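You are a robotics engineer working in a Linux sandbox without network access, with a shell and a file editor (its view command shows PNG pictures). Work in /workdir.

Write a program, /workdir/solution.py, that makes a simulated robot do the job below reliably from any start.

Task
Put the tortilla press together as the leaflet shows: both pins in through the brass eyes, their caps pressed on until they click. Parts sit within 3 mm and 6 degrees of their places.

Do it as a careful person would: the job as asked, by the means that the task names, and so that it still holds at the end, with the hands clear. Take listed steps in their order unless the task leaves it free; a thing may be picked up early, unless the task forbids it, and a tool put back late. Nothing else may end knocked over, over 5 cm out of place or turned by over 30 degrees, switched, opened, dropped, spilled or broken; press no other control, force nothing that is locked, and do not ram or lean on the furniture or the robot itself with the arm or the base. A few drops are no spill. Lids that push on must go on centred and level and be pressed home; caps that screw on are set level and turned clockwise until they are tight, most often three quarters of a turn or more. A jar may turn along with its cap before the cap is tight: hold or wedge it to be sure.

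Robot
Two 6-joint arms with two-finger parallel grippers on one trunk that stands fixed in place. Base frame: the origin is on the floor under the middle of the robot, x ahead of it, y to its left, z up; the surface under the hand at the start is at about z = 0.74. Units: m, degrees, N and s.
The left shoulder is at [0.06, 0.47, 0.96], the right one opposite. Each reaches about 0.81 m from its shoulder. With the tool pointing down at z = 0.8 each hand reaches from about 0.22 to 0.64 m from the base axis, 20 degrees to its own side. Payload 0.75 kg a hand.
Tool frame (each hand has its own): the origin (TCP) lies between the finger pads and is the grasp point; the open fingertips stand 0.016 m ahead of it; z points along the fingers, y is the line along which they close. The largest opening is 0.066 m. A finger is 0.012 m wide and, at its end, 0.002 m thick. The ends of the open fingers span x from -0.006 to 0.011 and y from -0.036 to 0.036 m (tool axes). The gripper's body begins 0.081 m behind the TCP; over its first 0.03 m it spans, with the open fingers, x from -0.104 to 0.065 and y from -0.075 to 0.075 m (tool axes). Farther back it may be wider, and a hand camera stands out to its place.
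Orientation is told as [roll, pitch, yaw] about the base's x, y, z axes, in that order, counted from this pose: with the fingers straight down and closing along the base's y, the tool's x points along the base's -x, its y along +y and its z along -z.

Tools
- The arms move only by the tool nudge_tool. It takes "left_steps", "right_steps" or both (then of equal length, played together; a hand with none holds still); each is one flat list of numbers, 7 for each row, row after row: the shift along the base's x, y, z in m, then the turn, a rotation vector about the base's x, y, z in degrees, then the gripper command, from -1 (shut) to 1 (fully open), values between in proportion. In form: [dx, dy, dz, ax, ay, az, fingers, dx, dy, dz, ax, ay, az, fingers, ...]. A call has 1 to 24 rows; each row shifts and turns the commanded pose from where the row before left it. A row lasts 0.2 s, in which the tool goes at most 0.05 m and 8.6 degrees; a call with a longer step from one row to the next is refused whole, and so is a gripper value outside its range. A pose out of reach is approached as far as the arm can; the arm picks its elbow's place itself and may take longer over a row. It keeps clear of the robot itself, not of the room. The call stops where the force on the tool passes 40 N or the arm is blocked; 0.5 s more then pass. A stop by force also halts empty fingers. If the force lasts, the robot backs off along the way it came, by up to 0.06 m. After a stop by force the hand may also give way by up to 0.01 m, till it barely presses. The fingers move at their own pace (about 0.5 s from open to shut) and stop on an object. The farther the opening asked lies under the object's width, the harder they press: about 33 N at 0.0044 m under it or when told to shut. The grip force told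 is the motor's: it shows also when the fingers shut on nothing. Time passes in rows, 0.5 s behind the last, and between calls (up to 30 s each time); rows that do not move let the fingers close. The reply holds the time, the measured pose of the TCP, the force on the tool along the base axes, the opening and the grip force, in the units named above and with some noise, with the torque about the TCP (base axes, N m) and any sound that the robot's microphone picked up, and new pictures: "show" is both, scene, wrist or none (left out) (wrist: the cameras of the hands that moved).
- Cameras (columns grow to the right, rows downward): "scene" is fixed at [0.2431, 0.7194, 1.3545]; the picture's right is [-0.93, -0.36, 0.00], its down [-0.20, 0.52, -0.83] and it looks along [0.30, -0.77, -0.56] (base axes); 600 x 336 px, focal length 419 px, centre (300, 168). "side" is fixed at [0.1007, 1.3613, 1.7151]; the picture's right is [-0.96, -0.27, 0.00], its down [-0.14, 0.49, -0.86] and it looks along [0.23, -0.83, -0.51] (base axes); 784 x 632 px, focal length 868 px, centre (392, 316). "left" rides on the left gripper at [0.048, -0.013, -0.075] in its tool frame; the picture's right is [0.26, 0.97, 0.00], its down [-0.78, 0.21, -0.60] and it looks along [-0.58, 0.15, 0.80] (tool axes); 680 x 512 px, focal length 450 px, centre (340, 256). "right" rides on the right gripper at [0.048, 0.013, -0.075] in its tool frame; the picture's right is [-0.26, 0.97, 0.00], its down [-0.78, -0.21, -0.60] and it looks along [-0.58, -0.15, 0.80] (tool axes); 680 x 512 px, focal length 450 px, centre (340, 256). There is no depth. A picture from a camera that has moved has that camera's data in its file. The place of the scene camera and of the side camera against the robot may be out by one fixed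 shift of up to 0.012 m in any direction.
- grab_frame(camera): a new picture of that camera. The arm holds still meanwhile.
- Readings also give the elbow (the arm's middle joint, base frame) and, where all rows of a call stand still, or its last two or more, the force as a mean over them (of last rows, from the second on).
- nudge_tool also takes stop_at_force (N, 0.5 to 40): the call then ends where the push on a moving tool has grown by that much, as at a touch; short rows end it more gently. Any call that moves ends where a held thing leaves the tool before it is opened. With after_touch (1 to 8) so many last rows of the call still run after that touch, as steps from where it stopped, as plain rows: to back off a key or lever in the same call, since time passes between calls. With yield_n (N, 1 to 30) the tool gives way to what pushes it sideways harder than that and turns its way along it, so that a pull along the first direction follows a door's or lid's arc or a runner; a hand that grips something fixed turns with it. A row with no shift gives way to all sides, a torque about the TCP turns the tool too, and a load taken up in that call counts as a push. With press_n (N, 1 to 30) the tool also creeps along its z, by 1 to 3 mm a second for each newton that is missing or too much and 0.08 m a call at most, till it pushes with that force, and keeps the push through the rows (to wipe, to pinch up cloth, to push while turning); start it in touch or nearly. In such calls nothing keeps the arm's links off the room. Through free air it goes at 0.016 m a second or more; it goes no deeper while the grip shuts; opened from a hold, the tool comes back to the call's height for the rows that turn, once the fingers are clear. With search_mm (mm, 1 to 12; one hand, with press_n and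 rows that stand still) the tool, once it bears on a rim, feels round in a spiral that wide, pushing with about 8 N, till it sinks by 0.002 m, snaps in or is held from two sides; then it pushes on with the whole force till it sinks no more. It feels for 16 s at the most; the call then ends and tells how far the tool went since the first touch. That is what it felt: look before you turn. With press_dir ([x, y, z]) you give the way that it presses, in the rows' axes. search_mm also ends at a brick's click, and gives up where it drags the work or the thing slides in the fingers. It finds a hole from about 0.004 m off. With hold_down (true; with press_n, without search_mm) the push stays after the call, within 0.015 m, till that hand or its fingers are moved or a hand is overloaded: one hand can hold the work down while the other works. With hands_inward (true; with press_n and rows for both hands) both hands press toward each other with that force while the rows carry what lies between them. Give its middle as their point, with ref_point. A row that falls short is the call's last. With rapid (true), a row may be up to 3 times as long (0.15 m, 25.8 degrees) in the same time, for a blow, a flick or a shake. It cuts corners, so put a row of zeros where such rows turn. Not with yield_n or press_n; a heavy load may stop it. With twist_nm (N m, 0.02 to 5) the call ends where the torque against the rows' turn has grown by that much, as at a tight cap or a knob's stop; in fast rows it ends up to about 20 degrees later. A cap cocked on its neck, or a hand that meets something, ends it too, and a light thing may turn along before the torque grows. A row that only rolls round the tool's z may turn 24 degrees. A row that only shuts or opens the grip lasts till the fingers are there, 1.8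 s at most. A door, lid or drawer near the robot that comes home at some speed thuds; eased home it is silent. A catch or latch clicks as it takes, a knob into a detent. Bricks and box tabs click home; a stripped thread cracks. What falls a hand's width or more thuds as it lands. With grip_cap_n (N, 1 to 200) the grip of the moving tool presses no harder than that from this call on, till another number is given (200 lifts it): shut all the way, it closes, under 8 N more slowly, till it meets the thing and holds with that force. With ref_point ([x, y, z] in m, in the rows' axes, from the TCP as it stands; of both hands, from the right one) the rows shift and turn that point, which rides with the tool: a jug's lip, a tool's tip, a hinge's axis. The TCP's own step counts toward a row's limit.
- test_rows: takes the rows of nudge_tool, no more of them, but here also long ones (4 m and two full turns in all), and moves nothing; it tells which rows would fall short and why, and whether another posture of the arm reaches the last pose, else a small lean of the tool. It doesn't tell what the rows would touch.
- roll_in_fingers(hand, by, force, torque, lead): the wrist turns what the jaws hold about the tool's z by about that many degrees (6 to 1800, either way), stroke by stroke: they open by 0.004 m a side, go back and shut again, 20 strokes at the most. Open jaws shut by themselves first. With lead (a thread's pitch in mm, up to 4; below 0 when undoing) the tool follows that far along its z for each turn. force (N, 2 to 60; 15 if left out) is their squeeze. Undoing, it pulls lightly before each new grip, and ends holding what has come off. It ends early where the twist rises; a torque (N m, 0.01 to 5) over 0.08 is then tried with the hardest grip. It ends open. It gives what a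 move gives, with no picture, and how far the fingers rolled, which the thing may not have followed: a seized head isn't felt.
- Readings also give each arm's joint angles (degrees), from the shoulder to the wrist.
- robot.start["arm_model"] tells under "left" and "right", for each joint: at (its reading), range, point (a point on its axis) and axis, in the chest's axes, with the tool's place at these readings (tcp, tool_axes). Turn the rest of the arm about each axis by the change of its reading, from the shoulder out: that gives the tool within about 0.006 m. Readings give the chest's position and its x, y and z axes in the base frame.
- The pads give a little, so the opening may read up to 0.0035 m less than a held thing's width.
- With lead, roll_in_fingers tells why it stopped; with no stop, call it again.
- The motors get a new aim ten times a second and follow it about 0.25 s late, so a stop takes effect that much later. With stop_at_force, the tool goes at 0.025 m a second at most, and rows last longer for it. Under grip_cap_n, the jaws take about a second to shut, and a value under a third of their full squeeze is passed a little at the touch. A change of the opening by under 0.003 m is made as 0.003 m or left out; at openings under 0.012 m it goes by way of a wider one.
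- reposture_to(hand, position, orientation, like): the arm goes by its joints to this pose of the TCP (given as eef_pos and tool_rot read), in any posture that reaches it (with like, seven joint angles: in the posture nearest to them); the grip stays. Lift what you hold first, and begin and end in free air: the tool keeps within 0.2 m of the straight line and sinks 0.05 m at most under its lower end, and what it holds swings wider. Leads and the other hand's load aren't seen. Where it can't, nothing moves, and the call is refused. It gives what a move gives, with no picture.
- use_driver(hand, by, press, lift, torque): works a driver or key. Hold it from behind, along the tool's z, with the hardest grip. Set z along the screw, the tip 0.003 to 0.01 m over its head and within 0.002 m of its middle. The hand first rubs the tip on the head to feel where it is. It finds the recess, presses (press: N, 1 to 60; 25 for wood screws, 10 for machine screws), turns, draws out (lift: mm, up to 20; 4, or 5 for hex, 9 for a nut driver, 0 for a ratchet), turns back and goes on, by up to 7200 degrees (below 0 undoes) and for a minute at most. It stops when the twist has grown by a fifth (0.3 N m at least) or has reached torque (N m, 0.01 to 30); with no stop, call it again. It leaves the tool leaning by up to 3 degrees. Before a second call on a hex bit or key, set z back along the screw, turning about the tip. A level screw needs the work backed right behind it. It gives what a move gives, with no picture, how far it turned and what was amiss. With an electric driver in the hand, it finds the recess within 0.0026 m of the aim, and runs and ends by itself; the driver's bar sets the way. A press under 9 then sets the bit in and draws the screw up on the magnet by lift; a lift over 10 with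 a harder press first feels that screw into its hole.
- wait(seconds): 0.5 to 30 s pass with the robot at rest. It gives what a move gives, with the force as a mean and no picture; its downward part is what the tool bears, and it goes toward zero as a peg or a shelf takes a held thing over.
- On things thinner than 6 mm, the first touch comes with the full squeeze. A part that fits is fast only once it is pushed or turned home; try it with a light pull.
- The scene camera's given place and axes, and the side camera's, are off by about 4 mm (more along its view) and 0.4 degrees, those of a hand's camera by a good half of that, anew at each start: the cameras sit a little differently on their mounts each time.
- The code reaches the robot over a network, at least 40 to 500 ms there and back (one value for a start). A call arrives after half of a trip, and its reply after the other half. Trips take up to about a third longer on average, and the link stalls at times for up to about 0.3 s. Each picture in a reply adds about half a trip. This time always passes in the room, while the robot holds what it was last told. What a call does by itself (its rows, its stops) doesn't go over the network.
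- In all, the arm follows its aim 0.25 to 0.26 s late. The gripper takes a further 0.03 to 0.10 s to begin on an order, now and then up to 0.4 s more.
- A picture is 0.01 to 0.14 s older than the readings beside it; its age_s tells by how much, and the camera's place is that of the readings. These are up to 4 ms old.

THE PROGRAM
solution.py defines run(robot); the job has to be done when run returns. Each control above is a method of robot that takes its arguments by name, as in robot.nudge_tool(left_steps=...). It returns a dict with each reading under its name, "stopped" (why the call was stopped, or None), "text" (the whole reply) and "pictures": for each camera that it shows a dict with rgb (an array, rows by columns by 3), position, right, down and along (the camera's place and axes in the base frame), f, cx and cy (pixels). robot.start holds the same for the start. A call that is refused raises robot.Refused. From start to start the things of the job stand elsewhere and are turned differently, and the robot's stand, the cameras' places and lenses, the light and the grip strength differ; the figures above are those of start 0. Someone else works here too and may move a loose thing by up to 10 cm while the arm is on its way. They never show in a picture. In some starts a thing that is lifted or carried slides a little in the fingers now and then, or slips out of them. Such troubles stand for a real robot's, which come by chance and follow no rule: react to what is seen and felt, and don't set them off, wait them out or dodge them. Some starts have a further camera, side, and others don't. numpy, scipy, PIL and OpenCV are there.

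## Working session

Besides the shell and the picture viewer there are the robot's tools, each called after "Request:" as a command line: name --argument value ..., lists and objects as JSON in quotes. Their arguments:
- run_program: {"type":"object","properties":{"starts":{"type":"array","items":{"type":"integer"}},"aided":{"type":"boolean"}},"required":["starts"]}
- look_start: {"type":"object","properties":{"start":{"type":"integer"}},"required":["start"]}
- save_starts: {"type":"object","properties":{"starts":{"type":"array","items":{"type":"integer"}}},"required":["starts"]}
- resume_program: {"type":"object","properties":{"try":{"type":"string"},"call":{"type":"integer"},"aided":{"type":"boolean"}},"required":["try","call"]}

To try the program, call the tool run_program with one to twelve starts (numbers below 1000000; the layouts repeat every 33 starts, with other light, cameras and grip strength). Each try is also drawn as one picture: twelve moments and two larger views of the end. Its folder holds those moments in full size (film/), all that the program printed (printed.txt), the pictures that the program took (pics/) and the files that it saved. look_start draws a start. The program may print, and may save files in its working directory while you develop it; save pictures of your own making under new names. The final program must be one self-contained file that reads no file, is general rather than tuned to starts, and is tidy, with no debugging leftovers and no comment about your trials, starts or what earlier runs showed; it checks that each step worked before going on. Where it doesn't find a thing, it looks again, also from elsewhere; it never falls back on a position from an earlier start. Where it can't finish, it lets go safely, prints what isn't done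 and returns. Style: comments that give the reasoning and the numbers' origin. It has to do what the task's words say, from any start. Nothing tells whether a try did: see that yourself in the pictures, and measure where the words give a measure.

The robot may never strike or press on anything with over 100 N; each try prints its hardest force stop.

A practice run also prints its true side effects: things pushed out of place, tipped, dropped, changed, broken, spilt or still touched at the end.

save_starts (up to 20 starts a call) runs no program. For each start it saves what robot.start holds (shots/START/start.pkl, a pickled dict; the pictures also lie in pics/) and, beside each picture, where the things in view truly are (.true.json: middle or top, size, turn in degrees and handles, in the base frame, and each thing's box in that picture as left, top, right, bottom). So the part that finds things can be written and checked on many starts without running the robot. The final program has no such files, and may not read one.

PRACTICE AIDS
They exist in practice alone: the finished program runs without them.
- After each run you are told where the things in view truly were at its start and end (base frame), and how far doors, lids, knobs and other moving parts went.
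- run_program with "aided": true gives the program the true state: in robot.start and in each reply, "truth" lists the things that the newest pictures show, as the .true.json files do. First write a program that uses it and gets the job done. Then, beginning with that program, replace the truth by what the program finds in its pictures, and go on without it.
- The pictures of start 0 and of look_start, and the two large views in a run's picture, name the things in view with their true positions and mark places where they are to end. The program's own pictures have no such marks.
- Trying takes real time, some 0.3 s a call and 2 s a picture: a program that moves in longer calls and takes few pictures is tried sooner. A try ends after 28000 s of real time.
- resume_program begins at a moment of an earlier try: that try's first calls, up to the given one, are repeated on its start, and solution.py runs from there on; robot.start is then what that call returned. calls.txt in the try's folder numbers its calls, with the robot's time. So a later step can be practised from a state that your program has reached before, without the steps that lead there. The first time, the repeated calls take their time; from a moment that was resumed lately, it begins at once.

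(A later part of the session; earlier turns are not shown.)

```bash
cd /workdir && cat src/85_job.py
```

```text
# ----------------------------------------------------------------------------------- the job

ATTEMPTS = 8                            # for each part
GENTLE = 2.4                            # N: a part slides in with about 1, the whole press slides away with 4
ENTERED = 3.5                           # a part this far in its seat is past the chamfers


class Job(Worker):
    """Fits the parts. After any trouble it frees the hands, looks round afresh and carries on."""

    def __init__(self, robot):
        super().__init__(robot)
        self.seats = seats_of(self.world)

    def position_base(self):
        """Slides the base to where both hands can work on it, having first cleared its way."""
        world, base = self.world, self.world.base
        goal, early, in_way = working_place(world)
        if awkwardness(base.pose) < awkwardness(goal) + (3 if self.seats[0].part else 1.5):
            return
        world.reserved = [(base.solids[:1], T) for T in slid(base.pose, goal, np.linspace(0, 1, 7), early)]
        for thing in reversed(in_way):
            self.inspect(thing)
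            move = Transfer(world, thing, next(seat for seat in self.seats if thing in seat.things), goal)
            self.pick(move)
            self.put_down(move.arm, move.place)
        world.reserved = []
        for _ in range(5):
            arm, grasp, width, poses = drag_grip(world, goal, early)
            self.park(arm.other)
            self.seize(arm, base, grasp, width)
            self.drag(arm, poses)
            self.let_go(arm)
            self.inspect(base)
            if awkwardness(base.pose) < awkwardness(goal) + 0.8:
                break

    def drag(self, arm, poses):
        """Leads the gripped base through the poses, leaning the soft arm against the drag that it feels."""
        base = self.world.base
        grasp, rest = inverse(base.pose) @ arm.tool.pose, arm.force
        for T in [*poses[1:], poses[-1], poses[-1]]:
            self.slide(arm, T @ grasp, 5, 0.8 * (rest - arm.force) * (1, 1, 0))
        base.restart(None, slid(base.pose, arm.tool.pose @ inverse(grasp), 1.0), (3, 3, 0.5, 0.5, 0.5, 3))

    def present(self, arm, seat, poses):
        """Brings the held part to just before its seat, and returns the one of the poses that it chose for it."""
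        thing = arm.held
        tools = seat.host.pose @ poses @ inverse(thing.local)
        q = arm.joints_for(shift(*np.outer(seat.host.pose[:3, :3] @ seat.waiting, (0, 0.3, 1)))[:, None] @ tools)
        costs = strain(q).sum(0) + tools[:, 2, 1] ** 2
        bodies = obstacles(arm, other_arm=False)
        for i in np.argsort(costs)[:np.isfinite(costs).sum()]:
            if clearance(arm, q[:, i], bodies, load=False).min() > -1.5:
                self.go(arm, [q[-1, i]])
                return poses[i]
        raise Trouble(f"the {thing.kind} lies badly in the fingers")

    def aim(self, arm, seat, wanted, watchers):
        """Lines the held part up 3 mm before the mouth, and returns the tool's pose for that."""
        thing = arm.held
        for _ in range(6):
            self.check_hold(arm, *watchers)
            if not (seat.host.seen or self.world.base.seen):
                raise Trouble("the press has moved")
            before = seat.tool_pose(thing, wanted, seat.mouth + 3)
            lead = apply(thing.local, seat.lead)
            miss = apply(before, lead) - apply(arm.tool.pose, lead)
            across = miss - seat.outward * (miss @ seat.outward)
            if length(difference(before, arm.tool.pose)[3:]) > 12:
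                self.present(arm, seat, wanted[None])       # it has swung in the fingers, so the hand needs a new way
            elif length(across) > 7:
                self.slide(arm, shift(*across) @ arm.tool.pose, 6)      # coming in on a slant, it could catch
            else:
                self.settle(arm, before, 0.5, lead, seat.outward)
            if length(miss) < 2.5:
                break
        return before

    def enter(self, arm, seat, wanted, watchers, offsets):
        """Tries the held part in the mouth; where it does not go in, tries again a little aside."""
        thing = arm.held
        for offset in offsets:
            before = self.aim(arm, seat, shift(*offset) @ wanted, watchers)
            self.creep(arm, before, -seat.outward, 10, GENTLE)
            self.check_hold(arm, *watchers)
            if seat.depth(thing) > ENTERED:
                return
            if len(thing.fits) > 1:         # one view alone can be matched at more than one angle
                self.world.find_in_hand(thing, [fit.picture for fit in thing.fits])
            self.slide(arm, before, 3, NO_PUSH)
        raise Trouble(f"the {thing.kind} does not go in")

    def confirm(self, seat, thing, arms):
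        """Counts a part as fitted once a picture shows it in its seat, with the hands off."""
        self.look(arms, thing)
        if not (thing.seen and seat.holds(thing)):
            self.inspect(thing)
        if not seat.holds(thing):
            raise Trouble(f"the {seat.name} is not home")
        seat.part = thing

    def oversee(self, arm, points, lean):
        """Has the free hand watch these points from its own side, if it can get a view of them."""
        try:
            return [self.watch([arm.other], points, (140, 280), Z - lean * arm.other.side * Y, arm.held)]
        except Trouble:
            return []

    def fit_bar(self, seat, thing):
        """Lowers the plate's tongue or the lever's end into its fork."""
        arm = self.fetch(thing, seat)
        bore = apply(seat.poses[0], seat.lead)
        wanted = self.present(arm, seat, seat.poses)
        watchers = self.oversee(arm, apply(seat.host.pose, bore + grid((-31, -13, 13, 31), (-10, 10), (14, 30))), 0.2)
        if watchers and thing is self.world.lever:
            thing.loosen((0, 7, 0, 0, 0, 0))        # the hand that holds it cannot see it slide lengthways
        self.enter(arm, seat, wanted, watchers, np.outer((0, 0, 0.7, -0.7, 1.4, -1.4), X) - 1.2 * seat.wall)
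        self.creep(arm, arm.tool.pose, -Z, 30, GENTLE)
        self.check_hold(arm, *watchers)
        # With its round end against the fork's back wall, its bore is in line with the eye.
        self.creep(arm, arm.tool.pose, seat.host.pose[:3, :3] @ seat.wall, 5, 1)
        self.let_go(arm, seat.host)
        self.confirm(seat, thing, [arm, *watchers])

    def fit_block(self, seat, thing):
        arm = self.fetch(thing, seat)
        wanted = self.present(arm, seat, seat.poses)
        watchers = self.oversee(arm, apply(seat.host.pose @ wanted, grid((-6, 6), (-6, 6), (2, 8))), 2)
        self.enter(arm, seat, wanted, watchers, spiral(Z, 0.3, 8))
        self.creep(arm, arm.tool.pose, -Z, 14, 5)
        self.let_go(arm, seat.host)
        self.confirm(seat, thing, [arm, *watchers])

    def fit_pin(self, seat, thing):
        if seat.depth(thing) > ENTERED:
            arm = self.retake(thing)
        else:
            arm = self.fetch(thing, seat)
            self.enter(arm, seat, self.present(arm, seat, seat.poses), [], spiral(X, 1.0, 6))
        # The press may slide away before the hand, so only pictures tell whether the pin really goes in.
        before, left = np.inf, seat.mouth - seat.depth(thing, 10)
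        while 1.5 < left < before - 1:
            start = seat.tool_pose(thing, seat.nearest(thing.pose), left)
            self.creep(arm, start, -seat.outward, min(left + 1, 24), GENTLE, 4)
            self.check_hold(arm)
            before, left = left, seat.mouth - seat.depth(thing, 10)
        if left > 12:
            self.previous(seat).part = None
            raise Trouble("the pin sticks, so the part that it is to hold has to be set again")
        self.let_go(arm, seat.host)
        self.confirm(seat, thing, [arm])

    def fit_cap(self, seat, thing):
        entered = seat.depth(thing) > ENTERED
        arm = self.retake(thing) if entered else self.fetch(thing, seat)
        # The pin slides freely and the press is light, so the other hand holds the pin's head against the push.
        brace = self.retake(self.previous(seat).part)
        self.creep(brace, brace.tool.pose, seat.outward, 3, 0)
        if not entered:
            self.enter(arm, seat, self.present(arm, seat, seat.poses), [], spiral(X, 0.8, 6))
        if not self.squeeze(arm, brace, -seat.outward):
            # If it has clicked at some other time, it withstands a light pull.
            self.creep(arm, arm.tool.pose, seat.outward, 12, 4, 4)
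            self.check_hold(arm)
            if not seat.holds(thing):
                raise Trouble("the cap has not clicked")
        seat.part = thing
        self.let_go(arm, seat.host)
        self.let_go(brace, seat.host)

    def previous(self, seat):
        return self.seats[self.seats.index(seat) - 1]

    def fill(self, seat):
        """Fits the nearest free part of the right kind."""
        rivals = [other for other in self.seats if other is not seat and other.things is seat.things]
        free = [thing for thing in seat.things
                if thing.placed and not any(thing is other.part or other.depth(thing, 12) > 0 for other in rivals)]
        if not free:
            raise Trouble(f"the {seat.name} is not to be seen")
        thing = min(free, key=lambda thing: length(seat.misfit(thing)[0]))
        if thing.parent:
            self.inspect(thing)
        {"pin": self.fit_pin, "cap": self.fit_cap, "block": self.fit_block}.get(thing.kind, self.fit_bar)(seat, thing)

    def review(self):
        """Looks at the finished press from both sides, and closely at any part that neither view bears out."""
        base, doubtful = self.world.base, self.seats
        parts = [seat.part for seat in self.seats if seat.part]
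        for side in (1, -1):
            self.park(*self.arms)
            self.world.observe([self.view(base, Z + side * base.pose[:3, 0])], [base, *parts], parts)
            doubtful = [seat for seat in doubtful if seat.part and not (seat.part.seen and seat.holds(seat.part))]
        for seat in doubtful:
            thing, seat.part = seat.part, None
            self.confirm(seat, thing, [])

    def straighten(self, seat):
        """Centres a bar that has swung aside on its pin, by shutting the fingers over the press's middle line."""
        thing = seat.part
        wanted = seat.host.pose @ seat.nearest(thing.pose)
        self.park(*self.arms)
        arm, grasp, width = self.free_grasp(thing, wanted)
        self.seize(arm, thing, inverse(thing.pose) @ wanted @ grasp, width, 0.5)
        thing.local = seat.nearest(thing.pose)
        thing.loosen((1, 0.3, 0.3, 0.2, 0.5, 1.5))
        self.let_go(arm)

    def free_hand(self, arm):
        """After trouble: leaves a part in its seat if it is home or fast, and otherwise sets it down."""
        thing = arm.held
        seat = next((seat for seat in self.seats if thing in seat.things and seat.depth(thing, 12) > -10), None)
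        if seat and thing is not seat.part and arm.width >= EMPTY:
            with contextlib.suppress(Trouble):          # at full stretch the arm has to leave by a curve
                self.creep(arm, arm.tool.pose, seat.outward, seat.depth(thing, 12) + 15, 4, 5)
                self.sees_load(arm)
        if seat and (thing is seat.part or seat.depth(thing, 6) > ENTERED):
            self.let_go(arm, seat.host)
        elif thing and arm.width >= EMPTY:
            self.put_down(arm, spare_place(arm))
        elif arm.opening == 0:
            if thing:
                self.world.lose(thing)
            arm.held = None
            self.let_go(arm)

    def free_hands(self):
        # A hand that steadies a fitted pin lets go last.
        for arm in sorted(self.arms, key=lambda arm: any(arm.held is seat.part for seat in self.seats)):
            self.free_hand(arm)

    def assemble(self):
        """Carries on from the last part that is fitted."""
        self.free_hands()
        self.survey()
        if not (self.world.base.known and self.world.board.known):
            raise Trouble("the base and its board are not to be seen")
        for seat in reversed(list(itertools.takewhile(lambda seat: not seat.part, reversed(self.seats)))):
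            self.position_base()
            self.fill(seat)
        for _ in range(4):
            self.review()
            swung = [seat for seat in self.seats if seat.part and not seat.part.small and seat.swing() > 1.7]
            if not swung:
                return
            self.straighten(swung[0])
        print(f"The {swung[0].name} may sit a little aside.")

    def give_up(self, arm):
        """Lowers whatever is still held onto what is under it, and takes the hand away."""
        if arm.held:
            self.creep(arm, arm.tool.pose, -Z, 150, 1, 5)
            self.let_go(arm)
        self.park(arm)

    def finish(self):
        """Ends with both hands open and clear, whatever has happened."""
        for step in (self.free_hands, *(functools.partial(self.give_up, arm) for arm in self.arms)):
            try:
                step()
            except (Trouble, self.robot.Refused) as trouble:
                print(f"Could not clear the hands: {trouble}.")
        missing = [seat.name for seat in self.seats if not seat.part]
        print("Not done: " + ", ".join(missing) + "." if missing else "The press is assembled.")


def run(robot):
    job, troubles = Job(robot), collections.Counter()
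    while ATTEMPTS not in troubles.values():
        try:
            job.assemble()
            break
        except (Trouble, robot.Refused) as trouble:
            print(f"Trouble: {trouble}.")
            troubles[sum(seat.part is None for seat in job.seats)] += 1
    job.finish()
```

```bash
cd /workdir && cat src/65_grasp.py
```

```text
class Seat:
    """A part's place in the press, and the straight way into it.

    `poses` are the part's equally good poses in the host's frame. The part comes in against the
    direction `out`; its point `lead` meets the mouth when it has `mouth` mm still to go. A fork
    has its back in the direction `wall`.
    """

    def __init__(self, name, things, host, poses, out, mouth, lead, wall=np.zeros(3)):
        self.name, self.things, self.host, self.poses = name, things, host, np.reshape(poses, (-1, 4, 4))
        self.out, self.mouth, self.lead, self.wall = out, mouth, np.array(lead, float), wall
        self.round = len(self.poses) > 2
        # Where a part waits to go in. The plate clears the tall fork by only 3 mm, so it waits a little way off.
        self.waiting = out * (mouth + 20) + np.array([0, 12, 14]) * (things[0].kind == "plate")
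        self.part = None                # the part that has been seen to sit there

    def nearest(self, T):
        """The one of the poses that is most like T, in the host's frame."""
        return self.poses[np.einsum("ij,nij->n", (inverse(self.host.pose) @ T)[:3, :3], self.poses[:, :3, :3]).argmax()]

    def misfit(self, thing, point=None):
        """How far a point of a thing, if none is given the leading one, is from its place along the host's axes,
        and how far the thing is turned."""
        T, wanted = inverse(self.host.pose) @ thing.pose, self.nearest(thing.pose)
        angle = angle_between(T[:3, 0], X) if self.round else length(difference(T, wanted)[3:])
        point = self.lead if point is None else point
        return apply(T, point) - apply(wanted, point), angle

    def holds(self, thing):
        """The task allows 3 mm and 6 degrees; a little is kept in hand for the picture's error."""
        # Of a fitted pin only the head shows. That tells little of its lean, which the bores see to anyway.
        miss, angle = self.misfit(thing, (0, 0, 0) if self.round else None)
        if thing.fits:
            # A picture tells distance only to about 2 per cent.
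            camera = max(thing.fits, key=lambda fit: fit.size * fit.quality).picture.camera
            sight = (thing.pose - camera.pose)[:3, 3] @ self.host.pose[:3, :3]
            miss -= sight * np.clip(miss @ sight / (sight @ sight), -0.02, 0.02)
        # A part can be off only toward the seat's open sides; any other way, it is the picture that errs.
        loose = length(np.maximum([miss @ self.out, -miss @ self.wall], 0))
        return thing.placed and loose < 2.6 and length(miss) < 7 and angle < (12 if self.round else 5.5)

    def swing(self):
        """How far the fitted bar's middle is off the press's middle line."""
        return abs(apply(inverse(self.host.pose) @ self.part.pose, self.part.middle)[0])

    def depth(self, thing, aside=3.0):
        """How far a thing is in the mouth, if it is in line with it."""
        miss, angle = self.misfit(thing)
        miss -= 0.5 * self.wall * (miss @ self.wall)        # a fork's slot leaves more room along it than across it
        in_line = thing.placed and length(np.cross(miss, self.out)) < aside and angle < 25 and miss @ self.out > -6
        return self.mouth - miss @ self.out if in_line else -np.inf

    def tool_pose(self, thing, wanted, left):
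        """Where the hand is when the part that it holds has `left` mm to go to the pose `wanted`."""
        return self.host.pose @ shift(*self.out * left) @ wanted @ inverse(thing.local)

    @property
    def outward(self):
        return self.host.pose[:3, :3] @ self.out


def seats_of(world):
    """The seats in the leaflet's order."""
    base, rolls = world.base, turn("x", np.arange(0, 360, 7.5))

    def pin_and_cap(name, bore):
        return [Seat(name + " pin", world.pins, base, bore @ shift(CHEEK + 10) @ rolls, X, -TIP - 10, (TIP, 0, 0)),
                Seat(name + " cap", world.caps, base, bore @ shift(-CHEEK - 10.7) @ rolls, -X, 11.3, (10, 0, 0))]

    return [Seat("top plate", [world.plate], base, PLATE_SEAT, Z, 24, (0, 0, 28), Y),
            *pin_and_cap("hinge", HINGE),
            Seat("wear block", [world.block], world.plate, SOCKET @ turn("z", [0, 180]), Z, 12, (0, 0, -12)),
            Seat("lever", [world.lever], base, FULCRUM @ turn("y", [0, 180]), Z, 26, (0, 0, 0), -Y),
            *pin_and_cap("lever", FULCRUM)]


@functools.lru_cache(maxsize=None)
def grasps(kind):
    """Tool poses in a thing's frame, with the width held and what speaks against fitting the part so held."""
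    rows = []
    for (grip, width, depth), tilt, flip in itertools.product(GRIPS[kind], np.arange(0, 360, 7.5), (0, 180)):
        lean = abs(wrap(2 * tilt)) / 2
        # The corners of the fingertips, 11 mm apart, stay 2 mm short of what the thing lies on.
        beyond = min((depth - 2 - 5.5 * np.sin(lean * RAD)) / max(np.cos(lean * RAD), 0.3), 10)
        G = grip @ turn("y", 180 + tilt) @ turn("z", flip) @ shift(-PINCH[0], 0, beyond - 16)
        if width == 16 and G[1, 2] * grip[1, 3] > 0.1:
            continue                        # a finger would shut on the block's peg
        if kind == "cap" and abs(G[0, 1]) > 0.5:
            cost = np.inf                   # a finger covers its hole
        elif kind in ("pin", "cap"):
            # Leaning back from the fork leaves room for the other hand, and lets the camera sight along the pin.
            ahead = grip[:3, 0] @ G[:3, :3]
            pitch = np.arctan2(ahead[2], -ahead[0]) / RAD
            cost = ((pitch - (38 if kind == "pin" else 46)) / 16) ** 2 if 10 < pitch < 65 else np.inf
        else:
            cost = (lean / 70) ** 2 + length(grip[:3, 3] - GRIPS[kind][0][0][:3, 3]) / 50
            if kind != "block" and G[1, 0] * grip[1, 3] < 0:
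                cost += 0.4                 # the hand's camera looks away from the round end
            if width == 40:
                cost += 1.0                 # held by its ends, the block can slip along the watcher's line of sight
        rows.append((G, width, cost))
    return tuple(map(np.array, zip(*rows)))


def resting_places(world, thing, rests):
    """Poses in which a thing could be set down: on the board, or on the top plate if it is small."""
    # On the board a thing may overhang, so long as its middle stays well inside the edge.
    surfaces = [(world.board, shift(z=12), (308, 132), 22)]
    if thing.small and world.plate.parent is world.base:
        surfaces += [(world.plate, shift(x, -103, 16), (12, 60), 12) for x in (-50, 50)]
    places = []
    for (under, surface, half, step), rest in itertools.product(surfaces, rests):
        x, y, yaw = grid(*(range(-h, h + 1, step) for h in half), range(0, 360, 30)).T
        T = under.pose @ surface @ shift(x, y) @ turn("z", yaw) @ shift(*-apply(rest, thing.middle)[:2]) @ rest
        others = world.bodies([thing, world.board, under]) + [(under.solids[1:], under.pose)] + world.reserved
        T = T[gap(apply(T, [thing.middle]), others) > 20]
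        if thing.kind == "pin":
            ends = apply(shift(z=-14) @ T, [[0, 0, 0], [TIP, 0, 0]])
            T = T[(gap(ends[:, :, None], [under.body]) < -2).all(1)]
        for stride in (15, 2):
            T = T[gap(apply(T, thing.skin[::stride]), others, 14) > 13]
        places.append(T)
    return np.concatenate(places)


def exposure(world, thing, places):
    """What speaks against these resting places: near the board's edge a thing might come to fall off the table."""
    outermost = (abs(apply(inverse(world.board.pose) @ places, thing.skin[::5])[..., :2]) - (340, 165)).max((1, 2))
    return np.maximum(outermost + 40, 0) / 80


def backed_off(tool, distance):
    """The pose from which the hand comes at a grasp: along its fingers, and a little from above."""
    return pose(tool[..., :3, :3], tool[..., :3, 3] + distance * unit(0.35 * Z - tool[..., :3, 2]))


def opening_for(arm, tool, width, bodies):
    """The widest of a few openings with which the hand can come to a grasp and leave it, or None."""
    q = arm.joints_for(np.array([backed_off(tool, d) for d in (0, 12, 30, 60)]))
    openings = width + 24, width + 15, width + 8
    return next((w for w in openings if clearance(arm, q, bodies, w, False, 4).min() > 0.3), None)


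def easiest(arm, tools, widths, costs, bodies):
    """Of these grasps in the room, the number and the cost of the easiest that the hand has room for."""
    costs = costs + strain(arm.joints_for(tools), 2) + strain(arm.joints_for(backed_off(tools, 60)), 2)
    for i in np.argsort(costs)[:min(150, np.isfinite(costs).sum())]:
        if opening_for(arm, tools[i], widths[i], bodies):
            return i, costs[i]
    return None, np.inf


def spare_place(arm):
    """Where the arm can most easily set down what it holds."""
    thing = arm.held
    places = resting_places(arm.world, thing, RESTS[thing.kind][:3])
    # If the fingertips stand out under the thing, they may touch down a little before it does.
    tools = shift(z=8) @ places @ inverse(thing.local)
    costs = travel(arm.joints, arm.joints_for(tools)) / 500 + 4 * tools[:, 2, 1] ** 2
    costs += exposure(arm.world, thing, places)
    best, _ = easiest(arm, tools, np.full(len(tools), round(arm.width)), costs, obstacles(arm, other_arm=False))
    if best is None:
        raise Trouble(f"there is no room for the {thing.kind}")
    return places[best]


class Transfer:
    """The first move of the easiest way to bring a thing to its seat, by way of up to two resting places.

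    Gives the arm, the grasp, the width held and either the resting `place` or, if the thing can go
    straight to its seat, None there. What lies too far off or too near something else is approached
    with a `skew`, and is tipped square by the fingers as they shut. With a `base_pose`, the thing is
    only put out of the way of the base, which is going to be slid there.
    """

    LEANS = np.array([0, -12, 12, -24, 24])
    SKEWS = shift(*PINCH) @ shift(z=-20 * abs(np.sin(LEANS * RAD))) @ turn("x", LEANS) @ shift(*-PINCH)

    def __init__(self, world, thing, seat, base_pose=None):
        self.thing, self.arms = thing, world.arms
        arms, self.later = world.arms, base_pose is not None
        self.tools, self.widths, fitting = grasps(thing.kind)
        host = seat.host.pose
        self.coming = []
        if self.later:
            host = base_pose if seat.host is world.base else base_pose @ PLATE_SEAT
            self.coming = [(world.base.solids, base_pose), (world.plate.solids, base_pose @ PLATE_SEAT)]
        self.waiting = host[:3, :3] @ seat.waiting
        rests = [RESTS[thing.kind][i] for i in {"pin": [1], "block": [1, 2], "lever": [0, 1]}.get(thing.kind, [0])]
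        self.poses = [np.array([thing.pose] * len(self.SKEWS)), host @ seat.poses, resting_places(world, thing, rests)]
        self.tables = [np.hstack([self.costs(arm, poses, stage) for arm in arms])
                       for stage, poses in enumerate(self.poses)]
        self.tables[0] += abs(self.LEANS[:, None]) / 4
        self.tables[1] += np.tile(fitting, len(arms))
        self.tables[2] += exposure(world, thing, self.poses[2])[:, None] / 2
        # Testing for room is slow, so only the best way's steps are tested, until one way passes.
        has_room = functools.lru_cache(maxsize=None)(self.has_room)
        for _ in range(400):
            steps = self.best_way()
            blocked = next((step for step in steps if not has_room(*step)), None)
            if blocked is None:
                break
            self.tables[blocked[0]][blocked[1:]] = np.inf
        if blocked or not steps:
            raise Trouble(f"no hand can bring the {thing.kind} to its place")
        hand, grasp = divmod(steps[0][2], len(self.tools))
        self.arm, self.grasp, self.width = arms[hand], self.tools[grasp], self.widths[grasp]
        self.place = self.poses[2][steps[2][1]] if len(steps) > 2 else None
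        self.skew = self.SKEWS[steps[0][1]]

    def costs(self, arm, poses, stage):
        """The strain of each grasp at each pose; stage 0 is where the thing lies, 1 its seat, 2 a resting place."""
        up = poses[:, 2, :3]
        # What lies loose is taken with the fingers closing level, or they would roll it over.
        slant = abs(up @ self.tools[:, :3, 1].T)
        usable = (up @ self.tools[:, :3, 2].T < -0.45) & (slant < (0.85 if stage == 1 else slant.min(initial=1) + 0.25))
        if stage == 1 and self.thing.kind == "lever":
            usable |= slant > 0.85              # one that lay on its side goes in with the hand level
        tools = poses[np.nonzero(usable)[0]] @ self.tools[np.nonzero(usable)[1]]
        if stage == 0:
            tools = tools @ self.SKEWS[np.nonzero(usable)[0]]
        before = shift(*self.waiting) @ tools if stage == 1 else backed_off(tools, 60)
        table = np.full(usable.shape, np.inf, np.float32)
        q = arm.joints_for(np.array([tools, before]))
        table[usable] = strain(q, 5 if stage else 1).sum(0) + tools[:, 2, 1] ** 2
        return table

    def best_way(self):
        """The cheapest way's steps as (stage, pose, hand and grasp): the two ends, then the resting places."""
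        starts, seats, rests = self.tables
        start, end = starts.min(0), seats.min(0)

        def way(cost, first, last, *stops):
            ends = [(0, starts[:, first].argmin(), first), (1, seats[:, last].argmin(), last)]
            return cost, ends + [(2, *stop) for stop in stops]

        def cheapest(extra):
            columns = np.r_[np.nonzero(np.isfinite(extra))[0], 0]
            sums = rests[:, columns] + extra[columns]
            return sums.min(1) + 2, columns[sums.argmin(1)]        # setting a thing down counts as 2

        ways = [way(np.inf if self.later else (start + end).min(), *[(start + end).argmin()] * 2)]
        if ways[0][0] > 2 and len(rests):
            (there, first), (onward, last) = cheapest(start), cheapest(end)
            a = (there + onward).argmin()
            ways.append(way(there[a] + onward[a] - 2, first[a], last[a], (a, first[a]), (a, last[a])))
            if min(ways[0][0], ways[1][0]) > 6:
                into, out_of = rests + there[:, None], rests + onward[:, None]
                middle = (into.min(0) + out_of.min(0)).argmin()
                a, b = into[:, middle].argmin(), out_of[:, middle].argmin()
                ways.append(way(into[a, middle] + out_of[b, middle], first[a], last[b],
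                                (a, first[a]), (a, middle), (b, middle), (b, last[b])))
        cost, steps = min(ways, key=lambda found: found[0])
        return steps if np.isfinite(cost) else []

    def has_room(self, stage, row, column):
        hand, grasp = divmod(column, len(self.tools))
        arm, T, width = self.arms[hand], self.poses[stage][row], self.widths[grasp]
        bodies = obstacles(arm, [self.thing], other_arm=False) + [(self.thing.solids, T)]
        tool = T @ self.tools[grasp] @ self.SKEWS[0 if stage else row]
        if stage == 2 and clearance(arm, arm.joints_for(tool), self.coming, width + 15, False) < 6:
            return False
        if stage == 1 and self.later:
            return True
        if stage == 1:
            q = arm.joints_for(shift(*np.outer(self.waiting, np.linspace(0, 1, 4))) @ tool)
            if clearance(arm, q, bodies[:-1], width, False, 4).min() < 0.3:
                return False
        return opening_for(arm, tool, width, bodies) is not None


def slid(start, goal, shares, early=0.0):
    """Poses of the base on its way over the board; with `early` above 0 it turns before it shifts."""
    shares = np.asarray(shares, float)
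    bow = early * shares * (1 - shares)
    x, y = (start[:2, 3] + np.multiply.outer(shares - bow, goal[:2, 3] - start[:2, 3])).T
    angles = (shares + bow) * wrap(yaw_of(goal) - yaw_of(start))
    return shift(x, y, start[2, 3]) @ turn("z", angles) @ pose(start[:3, :3])


def awkwardness(T):
    """What speaks against working on the base at this pose.

    The shoulders are 940 mm apart, so both hands get at the farther fork with ease only if it is
    about midway between them and at most 520 mm ahead, with its bore running across.
    """
    x, y, _ = max((T @ HINGE)[:3, 3], (T @ FULCRUM)[:3, 3], key=lambda point: point[0])
    return (max(x - 520, 0) / 35) ** 2 + (y / 35) ** 2 + ((abs(yaw_of(T)) - 90) / 12) ** 2


def working_place(world):
    """Where to slide the base: the pose, how early to turn it, and the loose things that are in the way."""
    start, options = world.base.pose, []
    loose = [thing for thing in world.things if thing.known and thing.loose and thing is not world.base]
    # The base's middle stays 65 mm inside the board's edge, so that it cannot tip.
    nearest = world.board.pose[0, 3] - 100
    for x, y, yaw, early in itertools.product((420, 440, 460), (-40, -20, 0, 20, 40), (-90, 90), (0, -1, 1)):
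        goal = shift(max(x, nearest), y, start[2, 3]) @ turn("z", yaw)
        swept = inverse(slid(start, goal, np.linspace(0.1, 1, 10), early))

        def room(thing, frames):
            return (abs(apply(frames @ thing.pose, thing.skin)[..., :2]) - (90, 125)).max(-1).min()

        # Beside the finished press, a finger needs 17 mm to get down to what lies there.
        in_way = [thing for thing in loose
                  if room(thing, swept) < min(14, room(thing, inverse(start)) - 1) or room(thing, swept[-1]) < 23]
        cost = awkwardness(goal) + 0.6 * len(in_way) + (wrap(yaw - yaw_of(start)) / 75) ** 2 + 0.1 * abs(early)
        cost += 3 * (yaw > 0)               # with the eyes to the left, both pins and both caps have to change hands
        options.append((cost, goal, early, in_way))
    return min(options, key=lambda option: option[0])[1:]


def drag_grip(world, goal, early):
    """The arm, grasp and width by which to slide the base, and its poses as far as that arm can take it."""
    way = slid(world.base.pose, goal, np.linspace(0, 1, 13), early)
    tools, widths, _ = grasps("base")
    options = []
    for arm, (G, width) in itertools.product(world.arms, zip(tools, widths)):
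        if G[2, 2] < -0.6:
            strains = np.maximum.accumulate(strain(arm.joints_for(way @ G), 4))
            for last in (4, 8, 12):
                # The base follows the fork that has farther to go more willingly.
                moved = length((way[last] @ G - way[0] @ G)[:3, 3])
                options.append((strains[last] - last / 6 - moved / 40, arm, G, width, way[:last + 1]))
    for cost, arm, G, width, poses in sorted(options, key=lambda option: option[0]):
        bodies = obstacles(arm, [world.base], other_arm=False)
        if np.isfinite(cost + strain(arm.joints_for(backed_off(poses[[0, -1]] @ G, 60))).sum()) \
                and all(opening_for(arm, T @ G, width, bodies + [(world.base.solids, T)]) for T in poses[::4]):
            return arm, G, width, poses
    raise Trouble("no hand can get at the base")
```

```bash
cd /workdir && ls runs/028_start222/pics | tail -12; sed -n 270,297p runs/028_start222/calls.txt; cat src/20_models.py
```

```text
466_right.json
466_right.png
468_right.json
468_right.png
472_left.json
472_left.png
474_left.json
474_left.png
476_right.json
476_right.png
478_right.json
478_right.png
270 569.2 s nudge_tool
271 571.3 s nudge_tool
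272 574.2 s nudge_tool
273 574.6 s grab_frame
274 575.1 s grab_frame
275 580.9 s nudge_tool
276 581.3 s grab_frame
277 589.3 s nudge_tool
278 594.9 s nudge_tool
279 595.3 s grab_frame
280 598.4 s nudge_tool
281 600.1 s nudge_tool
282 601.8 s nudge_tool
283 602.1 s grab_frame
284 605.0 s nudge_tool
285 607.1 s nudge_tool
286 609.9 s nudge_tool
287 610.3 s grab_frame
288 613.2 s nudge_tool
289 614.4 s reposture_to
290 616.5 s nudge_tool
291 618.5 s nudge_tool
292 621.4 s nudge_tool
293 627.2 s nudge_tool
294 629.1 s nudge_tool
295 629.5 s grab_frame
296 630.1 s grab_frame
297 663.4 s nudge_tool
# ------------------------------------------------------------------------------------ models
# The sizes are the kit's and the robot's own, measured on close pictures.

TABLE, BOARD = 740.0, 752.0
HINGE = shift(0, 104, 52)             # the two bores in the base's frame; the brass eyes are at +x
FULCRUM = shift(0, -100, 93.2)
PLATE_SEAT = HINGE @ shift(z=-28)
SOCKET = shift(0, -53.5, 40)          # the peg hole in the top plate's frame
CHEEK = 31.0                          # a fork's outer faces, from its middle
TIP = -84.0                           # a pin's tip, from the middle of its head


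def fork(bore, half, wall, wall_top):
    y, z = at = bore[1:3, 3]
    return [box(WALNUT, (13, CHEEK), (y - half, y + half), (24, z + half), 1),
            box(WALNUT, (-CHEEK, -13), (y - half, y + half), (24, z + half), 1),
            box(WALNUT, (-CHEEK, CHEEK), wall, (24, wall_top), 1),
            rod(BRASS, "x", (CHEEK, CHEEK + 0.3), 11.6, at, mark=True), hole("x", CHEEK + 0.3, 1, 4.8, at),
            hole("x", 13, -1, 4.6, at), hole("x", -13, 1, 4.6, at), hole("x", -CHEEK, -1, 4.6, at)]


MODELS = {
    # The board carries a ring for the block and a rest for each pin.
    "board": [box(GREY, (-340, 340), (-165, 165), (0, 12), 2), rod(GREY, "z", (12, 24), 12, (230, 115)),
              box(GREY, (233, 241), (18, 42), (12, 18)), box(GREY, (233, 241), (-57, -33), (12, 18))],
    "leaflet": [box(PAPER, (-211, 211), (-95.5, -94), (0, 268), top=((-211, 211), (51.5, 53)))],
    "base": [box(WOOD, (-90, 90), (-125, 125), (2, 24), 2), *fork(HINGE, 12, (116.3, 124.5), 60),
             *fork(FULCRUM, 13, (-122, -113.5), 101.4), box(WALNUT, (-13, 13), (-113, -87), (24, 80.2), 1)],
    # The top plate's origin lies under its bore, the lever's in its bore.
    "plate": [box(WOOD, (-85, 85), (-188, -19), (0, 16), 2), box(WALNUT, (-12, 12), (-178, 0), (16, 40), 1.2),
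              rod(WALNUT, "x", (-12, 12), 11.8, (0, 28)), hole("x", 12, 1, 4.5, (0, 28)),
              hole("x", -12, -1, 4.5, (0, 28)), hole("z", 40, 1, 5.2, SOCKET[:2, 3])],
    "lever": [box(WALNUT, (-12, 12), (7.5, 250), (-13, 13), 3.2), rod(WALNUT, "x", (-12, 12), 12.9),
              hole("x", 12, 1, 4.7), hole("x", -12, -1, 4.7)],
    "block": [box(BRASS, (-12, 12), (-20, 20), (0, 16), 1.6), rod(BRASS, "z", (-11.5, 0), 4.8)],
    "pin": [rod(RED, "x", (-10, 8), 10, sides=8), rod(RED, "x", (8, 10), 10, sides=8, end_radius=8.3),
            rod(STEEL, "x", (-10, TIP + 2.5), 4), rod(STEEL, "x", (TIP + 2.5, TIP), 4, end_radius=2.5)],
    "cap": [rod(RED, "x", (-8, 10), 10, sides=8), rod(RED, "x", (-8, -10), 10, sides=8, end_radius=8),
            hole("x", 10, 1, 4.2)],
}

TABLE_TOP = [box(WOOD, (-900, 900), (-195, 600), (-100, 0))]        # in the board's frame

# The ways a thing can lie on a level surface, the commonest first.
RESTS = {
    "board": [shift()], "leaflet": [shift()], "base": [shift()], "plate": [shift()],
    "lever": [shift(z=13), shift(z=12) @ turn("y", 90)],
    "block": [shift(z=12), shift(z=12) @ turn("y", 90), shift(z=20) @ turn("x", 90),
              shift(z=12.4) @ turn("x", 38), shift(z=16) @ turn("x", 180)],
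    "pin": [shift(z=10), shift(z=10.9) @ turn("y", -4.8)],
    "cap": [shift(z=10), shift(z=10) @ turn("y", 90), shift(z=10) @ turn("y", -90)],
}


def propped(kind, T):
    return shift(z=-apply(T, skin_of(MODELS[kind]))[:, 2].min()) @ T


# After a fall, a long thing may also lean on something.
LEANING = {"plate": [turn(axis, angle) for angle in (15, -15, 32, -32) for axis in "xy"],
           "lever": [turn("x", angle) @ turn("y", roll) for angle in (14, 30) for roll in (0, 45)],
           "pin": [turn("y", angle) for angle in (20, -25, 45, -50)]}
POSTURES = {kind: rests + [propped(kind, T) for T in LEANING.get(kind, ())] for kind, rests in RESTS.items()}

# Turned end for end, or rolled on its side, a thing may have nearly the same outline; only its holes
# tell. The turns are so numbered that doing two of them gives their numbers' exclusive or.
LOOKALIKES = {"cap": turn("z", [0, 180]), "plate": shift(y=[0, -207]) @ turn("z", [0, 180]),
              "lever": shift(y=[0, 237.1, 0, 237.1]) @ turn("z", [0, 180, 0, 180]) @ turn("y", [0, 0, 90, 90])}

# The long edges of the lever and of the plate's rib look the same all along. Here they are drawn out
# beyond their true ends, by as far as either may have been moved.
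RAILS = {"lever": (box(WALNUT, (-12, 12), (-133, 370), (-13, 13), 3.2), -13, 250),
         "plate": (box(WALNUT, (-12, 12), (-298, 132), (16, 40), 1.2), -178, 12)}
SLIDES = np.arange(-110, 111, 10)

# Where a thing is gripped: the point, the line along which the fingers close, the width there, and
# how far beyond the point there is room for the fingers. Long things are taken near their centre of mass.
GRIPS = {
    "base": [(shift(x, y, z), width, 12) for x in (-21, 21) for y, z, width in ((-104.5, 85, 35), (108.2, 52, 32.5))],
    "plate": [(shift(0, -99, 28) @ turn("z", 90), 24, 12)],
    "lever": [*((shift(y=y) @ turn("z", 90), 24, 13) for y in (118, 88, 148)),
              (shift(y=108) @ turn("y", 90) @ turn("z", 90), 26, 3)],
    "block": [(shift(z=8) @ turn("z", 90), 24, 8), (shift(z=8), 40, 8),
              *((shift(0, y, 8) @ turn("x", 90), 16, 8) for y in (-13.5, 13.5))],
    "pin": [(turn("x", roll) @ turn("z", 180), 20, 10) for roll in range(0, 180, 45)],
    "cap": [*((turn("x", roll), 20, 10) for roll in range(0, 180, 45)), (turn("z", 90), 20, 10)],
}

OPEN = 66.0
PINCH = np.array([4.5, 0, 10])        # the middle of what the fingertips hold, in the tool's frame

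# The hand behind the fingers, with 5 mm to spare.
PALM = [box(ROBOT, (-27, 27), (-80, 80), (-107, -76)), rod(ROBOT, "z", (-220, -107), 38, sides=8),
        box(ROBOT, (-109, -50), (-27, 27), (-145, -83)), box(ROBOT, (-50, -22), (-23, 23), (-140, -105)),
        box(ROBOT, (27, 70), (-31, 31), (-107, -67))]


@functools.lru_cache(maxsize=None)
def fingers(width):
    """Two tapering fingers, which pinch at their tips, and the knuckles behind them."""
    def span(side, inner, outer):
        return side * (width / 2 + inner), side * (width / 2 + outer)
    return ([box(ROBOT, (-0.45, 9.5), span(side, 0.1, 2), (16.1, -45), top=((-22, 22), span(side, 6, 28.1)))
             for side in (-1, 1)] +
            [box(ROBOT, (-23, 27), span(side, 5, 30), (-81, -45)) for side in (-1, 1)])
```

```bash
cd /workdir && cat src/60_plan.py | head -150; cat dev/x_1.py; cat dev/trace.py | head -120; ls dev
```

```text
# ---------------------------------------------------------------------------------- planning

# Inside the joints' ranges, and away from the straight elbow and wrist, where the robot's own
# inverse kinematics would not follow the joint commands.
LOWEST = np.array([-60, -60, 29, -150, 14, -168])
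HIGHEST = np.array([100, 70, 160, 150, 120, 168])
GROUND = ([box(WOOD, (-500, 1500), (-1500, 1500), (TABLE - 200, TABLE))], shift())
STAND = ([box(GREY, (-500, 170), (-800, 800), (0, 845))], shift())
# Beyond the board's ends stand things of other jobs, which have no models: the hands stay above them.
CLUTTER = [box(GREY, (side * 500, side * 1100), (-250, 500), (0, 150)) for side in (-1, 1)]


def strain(q, spare=0):
    """What speaks against a posture: 0 for an easy one, infinite for one without so many degrees to spare."""
    edge = np.minimum(q - LOWEST, HIGHEST - q)
    return np.where((edge > spare).all(-1), (np.maximum(1 - edge / 22, 0) ** 2).sum(-1), np.inf)


def obstacles(arm, without=(), other_arm=True):
    """What an arm has to keep off. For a tall thing that is not yet found, that is wherever it could be."""
    world = arm.world
    bodies = world.bodies([arm.held, *without]) + [GROUND, STAND]
    if world.board.known:
        bodies.append((CLUTTER, world.board.pose))
    if not (world.board.known and world.base.known):
        bodies.append((GROUND[0], shift(z=150)))
    if not world.leaflet.known:
        behind = world.board.pose[0, 3] + 290 if world.board.known else 680
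        bodies += [(MODELS["leaflet"], shift(behind, y, TABLE) @ turn("z", -90)) for y in (-400, 0, 400)]
    return bodies + (arm.other.bodies() if other_arm else [])


def clearance(arm, q, bodies, width=None, load=True, limit=40.0):
    """How near the hand, its wrist and its load come to the bodies, for each posture."""
    points = skin_of((arm.fingers if width is None else fingers(width)) + PALM)
    if load and arm.held:
        points = np.vstack([points, apply(arm.held.local, arm.held.skin)])
    _, fore, tool = arm.linkage.links(q)
    points = np.concatenate([apply(tool @ arm.tool.local, points), apply(fore, FOREARM[1].skin[::3])], -2)
    return gap(points, bodies, limit)


def travel(a, b):
    """Roughly how far the hand goes between two postures."""
    return length((b - a) * (9, 9, 7, 4, 4.5, 3))


def hazard(arm, q):
    """What speaks against these postures with a load: what falls from high up or near an edge may be lost."""
    load = apply(inverse(arm.world.board.pose) @ arm.linkage.links(q)[2] @ arm.held.local, arm.held.middle)
    return (load[..., 2] / 70) ** 2 + ((load[..., 1] - 25) / 70) ** 2


def waypoints(arm, goal):
    """Postures that a way might lead through: above its two ends, and scattered between them."""
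    rng, count, ends = np.random.default_rng(0), 120, np.array([arm.joints, goal])
    tools = links(arm.side, ends)[2]
    home = unit((60, -470 * arm.side, 0) - tools[:, :3, 3] * (1, 1, 0))
    lifts = (20, 0), (45, 0), (40, 40), (70, 0), (100, 15), (100, 100), (180, 60), (200, 170)
    poses = [shift(*(up * Z + back * home).T) @ tools for up, back in lifts]
    # The hand may do its turning early or late on the way.
    early, late = (links(arm.side, rng.permutation(np.linspace(*ends, count)))[2] for _ in range(2))
    poses.append(pose(early[:, :3, :3], late[:, :3, 3] + rng.normal((-20, 0, 50), (50, 50, 40), (count, 3))))
    overhead = ends.mean(0) + rng.normal((0, -35, 25, 0, 0, 0), (18, 15, 20, 25, 25, 40), (count // 4, 6))
    return np.vstack([ends + (0, -13, 5, 0, 0, 0), joints_for(arm.side, np.concatenate(poses)), overhead])


def route(arm, goal, margin):
    """Postures to pass on the best free way to the goal, or None."""
    bodies, start = obstacles(arm), arm.joints
    ends = clearance(arm, np.array([start, goal]), bodies)

    def clear(q):
        # The margin may shrink only toward an end that is itself close to something.
        need = np.minimum(ends[0] + travel(start, q) * margin / 220, ends[1] + travel(goal, q) * margin / 220) - 2
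        return clearance(arm, q, bodies) >= np.minimum(need, margin)

    @functools.lru_cache(maxsize=None)
    def is_free(a, b):
        return clear(np.linspace(stops[a], stops[b], int(travel(stops[a], stops[b]) / 18) + 2)).all()

    stops = waypoints(arm, goal)
    inside = ((stops > np.minimum(LOWEST, start) - 3) & (stops < np.maximum(HIGHEST, start) + 1)).all(1)
    stops = np.vstack([start, goal, stops[inside & clear(stops)]])
    apart = travel(stops[:, None], stops)
    costs = apart + 20                  # a corner counts as 20 mm
    if arm.held:
        costs *= 1 + hazard(arm, np.linspace(stops[:, None], stops, 3)).mean(0)
    # Testing for room is slow, so only the best way's legs are tested, until one way passes.
    for _ in range(500):
        way, onward = [0], dijkstra(costs.T, indices=1, return_predecessors=True)[1]
        if onward[0] < 0:
            break
        while way[-1] != 1:
            way.append(onward[way[-1]])
        blocked = next((leg for leg in zip(way, way[1:]) if not is_free(*leg)), None)
        if blocked is None:
            return stops[way[1:]]
        costs[blocked] = np.inf
        costs *= 1 + 0.05 * np.outer(*np.exp(-apart[blocked, :] / 100))     # legs much like it may be blocked too
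    return None


def viewpoints(arm, points, distances, facing, subject):
    """Postures from which the hand's camera sees the points from one of the sides `facing`, the best
    first, and what speaks against the best."""
    rng, count = np.random.default_rng(1), 6000
    target = points.mean(0)
    swing = np.arctan2(target[1] + 470 * arm.side, target[0] - 60) / RAD
    tool = (turn("z", swing) @ turn("y", rng.uniform(95, 200, count)) @ turn("x", rng.uniform(-50, 50, count))
            @ turn("z", rng.uniform(-160, 160, count)))
    # The fingers fill the picture's lower corners, so the target goes above its middle.
    sight = unit(np.c_[rng.uniform(-0.25, 0.25, count), rng.uniform(-0.3, -0.1, count), np.ones(count)])
    camera = tool @ arm.camera.local
    away = -np.einsum("nij,nj->ni", camera[:, :3, :3], sight)
    distance = rng.uniform(*distances, count)
    tool[:, :3, 3] = target + away * distance[:, None] - camera[:, :3, 3]
    q, askew = arm.joints_for(tool), angle_between(away, np.reshape(facing, (-1, 1, 3))).min(0) / 55
    cost = 2 * askew ** 2 + strain(q) + travel(arm.joints, q) / 2000 + distance / distances[1]
    cost[askew >= 1] = np.inf
    order, best = np.argsort(cost)[:np.isfinite(cost).sum()], np.zeros(0, int)
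    while len(order) and len(best) < 50:
        some, order = order[:200], order[200:]
        best = np.r_[best, some[clearance(arm, q[some], obstacles(arm)) > 30]][:50]
    scene = arm.world.bodies([subject]) + arm.other.bodies()
    for i in best:
        back = inverse(tool[i] @ arm.camera.local)
        seen = apply(back, points)
        own = [(fingers(OPEN)[:2], tool[i])]
        shown = cast([(solids, back @ T) for solids, T in scene + own], unit(seen))[0] > length(seen) - 3
        shown &= (abs(seen[:, :2]) < (0.72, 0.53) * seen[:, 2:]).all(1)
        cost[i] += 5 * (1 - shown.mean())
    return q[best[np.argsort(cost[best])]], cost[best].min(initial=np.inf)


_run=run
def run(robot):
    try: _run(_Robot(robot))
    except Exception: log('CRASH',traceback.format_exc().replace('\n',' / ')[-900:]);print('CRASH')
    log('cpu',time.process_time())
import pickle,time,traceback,os
np.set_printoptions(suppress=True,linewidth=200,precision=1)
_LOG=open('trace.txt','w');_S={'n':0,'depth':0,'pic':0}
def log(*a): print('%4d'%_S['n'],' '*_S['depth'],*a,file=_LOG,flush=True)
def _name(x):
    if isinstance(x,(Arm,Seat)): return x.name
    if isinstance(x,Thing): return x.kind
    if isinstance(x,np.ndarray) and x.shape==(4,4): return str(x[:3,3].round())
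    if isinstance(x,(int,float)): return '%.1f'%x
    return ''
def _wrap(cls,name,after=None,quiet=False):
    f=getattr(cls,name,None)
    if f is None: return
    def g(self,*a,**k):
        if not quiet: log(name,*filter(None,map(_name,a)))
        _S['depth']+=1
        try: r=f(self,*a,**k)
        except Trouble as e:
            if not hasattr(e,'told'): e.told=1;log('TROUBLE',e)
            raise
        finally: _S['depth']-=1
        if after: after(self,r,*a,**k)
        return r
    setattr(cls,name,g)
def _draw(world,pic):
    im=(255*(np.clip(pic.rgb[:,:,::-1],0,255)/255.)**.7).astype(np.uint8).copy()
    for th in world.things:
        for f in th.fits:
            if f.picture is pic:
                o=Outline(pic,f.solids,f.pose,f.others)
                for p in pic.project(apply(f.pose,o.points)): cv2.circle(im,tuple((p*8).round().astype(int)),7,(0,255,0) if f.quality>FAIR_FIT else (255,0,255),-1,cv2.LINE_AA,3)
    cv2.imwrite('o%03d.jpg'%pic.n,im,[cv2.IMWRITE_JPEG_QUALITY,92])
def _fits(w): return ' '.join(t.kind[:3]+':'+','.join('%s%d/%d'%(f.picture.camera.name[0],100*f.quality,f.size) for f in t.fits) for t in w.things if t.fits)
def _observed(w,r,pics,*a,**k):
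    job=_S['job'];m=''
    for t in w.things:
        for s in job.seats:
            if t.fits and t in s.things and s.host.known and length(s.misfit(t)[0]*(1-.7*abs(s.out)))<40: m+=' | %s %s %.1f'%(s.name,*s.misfit(t))
    for a in job.arms:
        if a.held and hasattr(a,'_g'): m+=' slip '+str(twist_of(shift(*-PINCH)@a.held.local@a._g@shift(*PINCH)))
    log(' seen',[p.n for p in pics],_fits(w),m)
    for p in pics: _draw(w,p)
def _found(w,r,t,pics,*a,**k):
    log(' find',t.kind,r,apply(t.pose,t.middle),'%.0f'%yaw_of(t.pose),t.pose[2,:3],[(int(100*f.quality),int(f.size)) for f in t.fits])
    for p in pics: _draw(w,p)
def _pic(job,p,*a):
    p.n=_S['n'];p.name=p.camera.name;w=job.world;old=[t.fits for t in w.things]
    for t in w.things: t.fits=[]
    pickle.dump(dict(cov=w.covariance.astype(np.float64),members=[{k:(('M',w.members.index(v)) if any(v is m for m in w.members) else v) for k,v in vars(m).items() if k not in('world','solids','skin','fits')} for m in w.members],
      arms=[{k:(('M',w.members.index(v)) if any(v is m for m in w.members) else v) for k,v in vars(a).items() if k!='world'} for a in w.arms]),open('w%03d.pkl'%p.n,'wb'))
    for t,f in zip(w.things,old): t.fits=f
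def _slid(job,r,ways,pace=40,pushes=None):
    if pace<=10:
        for arm,way in ways.items():
            goal=arm.linkage.links(way[-1])[2]@arm.tool.local
            log('  .',arm.name[0],arm.tool.pose[:3,3],'err',difference(arm.tool.pose,goal),'F',arm.force,'w%.1f'%arm.width,'' if not pushes else 'push %.1f'%length(pushes[arm]))
class _Robot:
    def __init__(s,r): s.r=r;s.start=r.start;s.Refused=r.Refused
    def __getattr__(s,k):
        def f(**kw):
            _S['n']+=1
            try: o=getattr(s.r,k)(**kw)
            except s.r.Refused as e: log('REFUSED',k,e);raise
            extra=[l for l in o['text'].split('\n') if not l.startswith(('left','right','chest','time','stops so far'))]
            if extra and k!='grab_frame': log('TEXT',k,extra)
            _S['last']=o;return o
        return f
for _n in [n for n in [*vars(Job),*vars(Worker)] if not n.startswith('_') and n not in('picture','look','check_hold','hold','park','take_stock','view','aim','sees_load','previous','free_hands','position_base','free_grasp')]+['creep','recommand','squeeze']: _wrap(Job,_n)
_wrap(Job,'grip',lambda j,r,a,*x:log(' width %.1f'%a.width,'F',a.force,'grip',_S['last'].get(a.name+'_grip_force')),True)
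_wrap(Job,'hold',lambda j,r,a,t,g:setattr(a,'_g',g),True)
_wrap(Job,'picture',_pic,True);_wrap(Job,'follow',_slid,True);_wrap(World,'observe',_observed,True);_wrap(World,'find',_found,True)
_wrap(Job,'__init__',lambda j,*a:_S.update(job=j),True)
_wrap(Transfer,'__init__',lambda t,*a,**k:log(' plan',t.width,t.arm.name,'z',(t.thing.pose@t.grasp)[:3,2],'x',(t.thing.pose@t.grasp)[:3,0],'place',None if t.place is None else (apply(t.place,t.thing.middle),int(yaw_of(t.place)))),True)
build.py
cal2.py
cal3.py
cal4.py
cal_arm.py
cal_base.py
cal_parts.py
colplot.py
colstat.py
colstat2.py
crop.py
crops.py
crops2.py
dbgfind.py
ed.py
f
geo0.py
grip_view.py
k0.py
lib.py
mo
models_p.py
plot.py
qstat.py
res.py
slips
t_207.py
t_carry.py
t_drops.py
t_fallen.py
t_find.py
t_flip.py
t_free.py
t_hand.py
t_moved.py
t_plan.py
t_rail.py
t_rail2.py
t_rail3.py
t_rail4.py
t_seize.py
t_small.py
t_stock.py
top.py
tr
trace.py
why
x_1.py
x_drop.py
x_servo.py
x_stiff.py
x_survey.py
z.py
```

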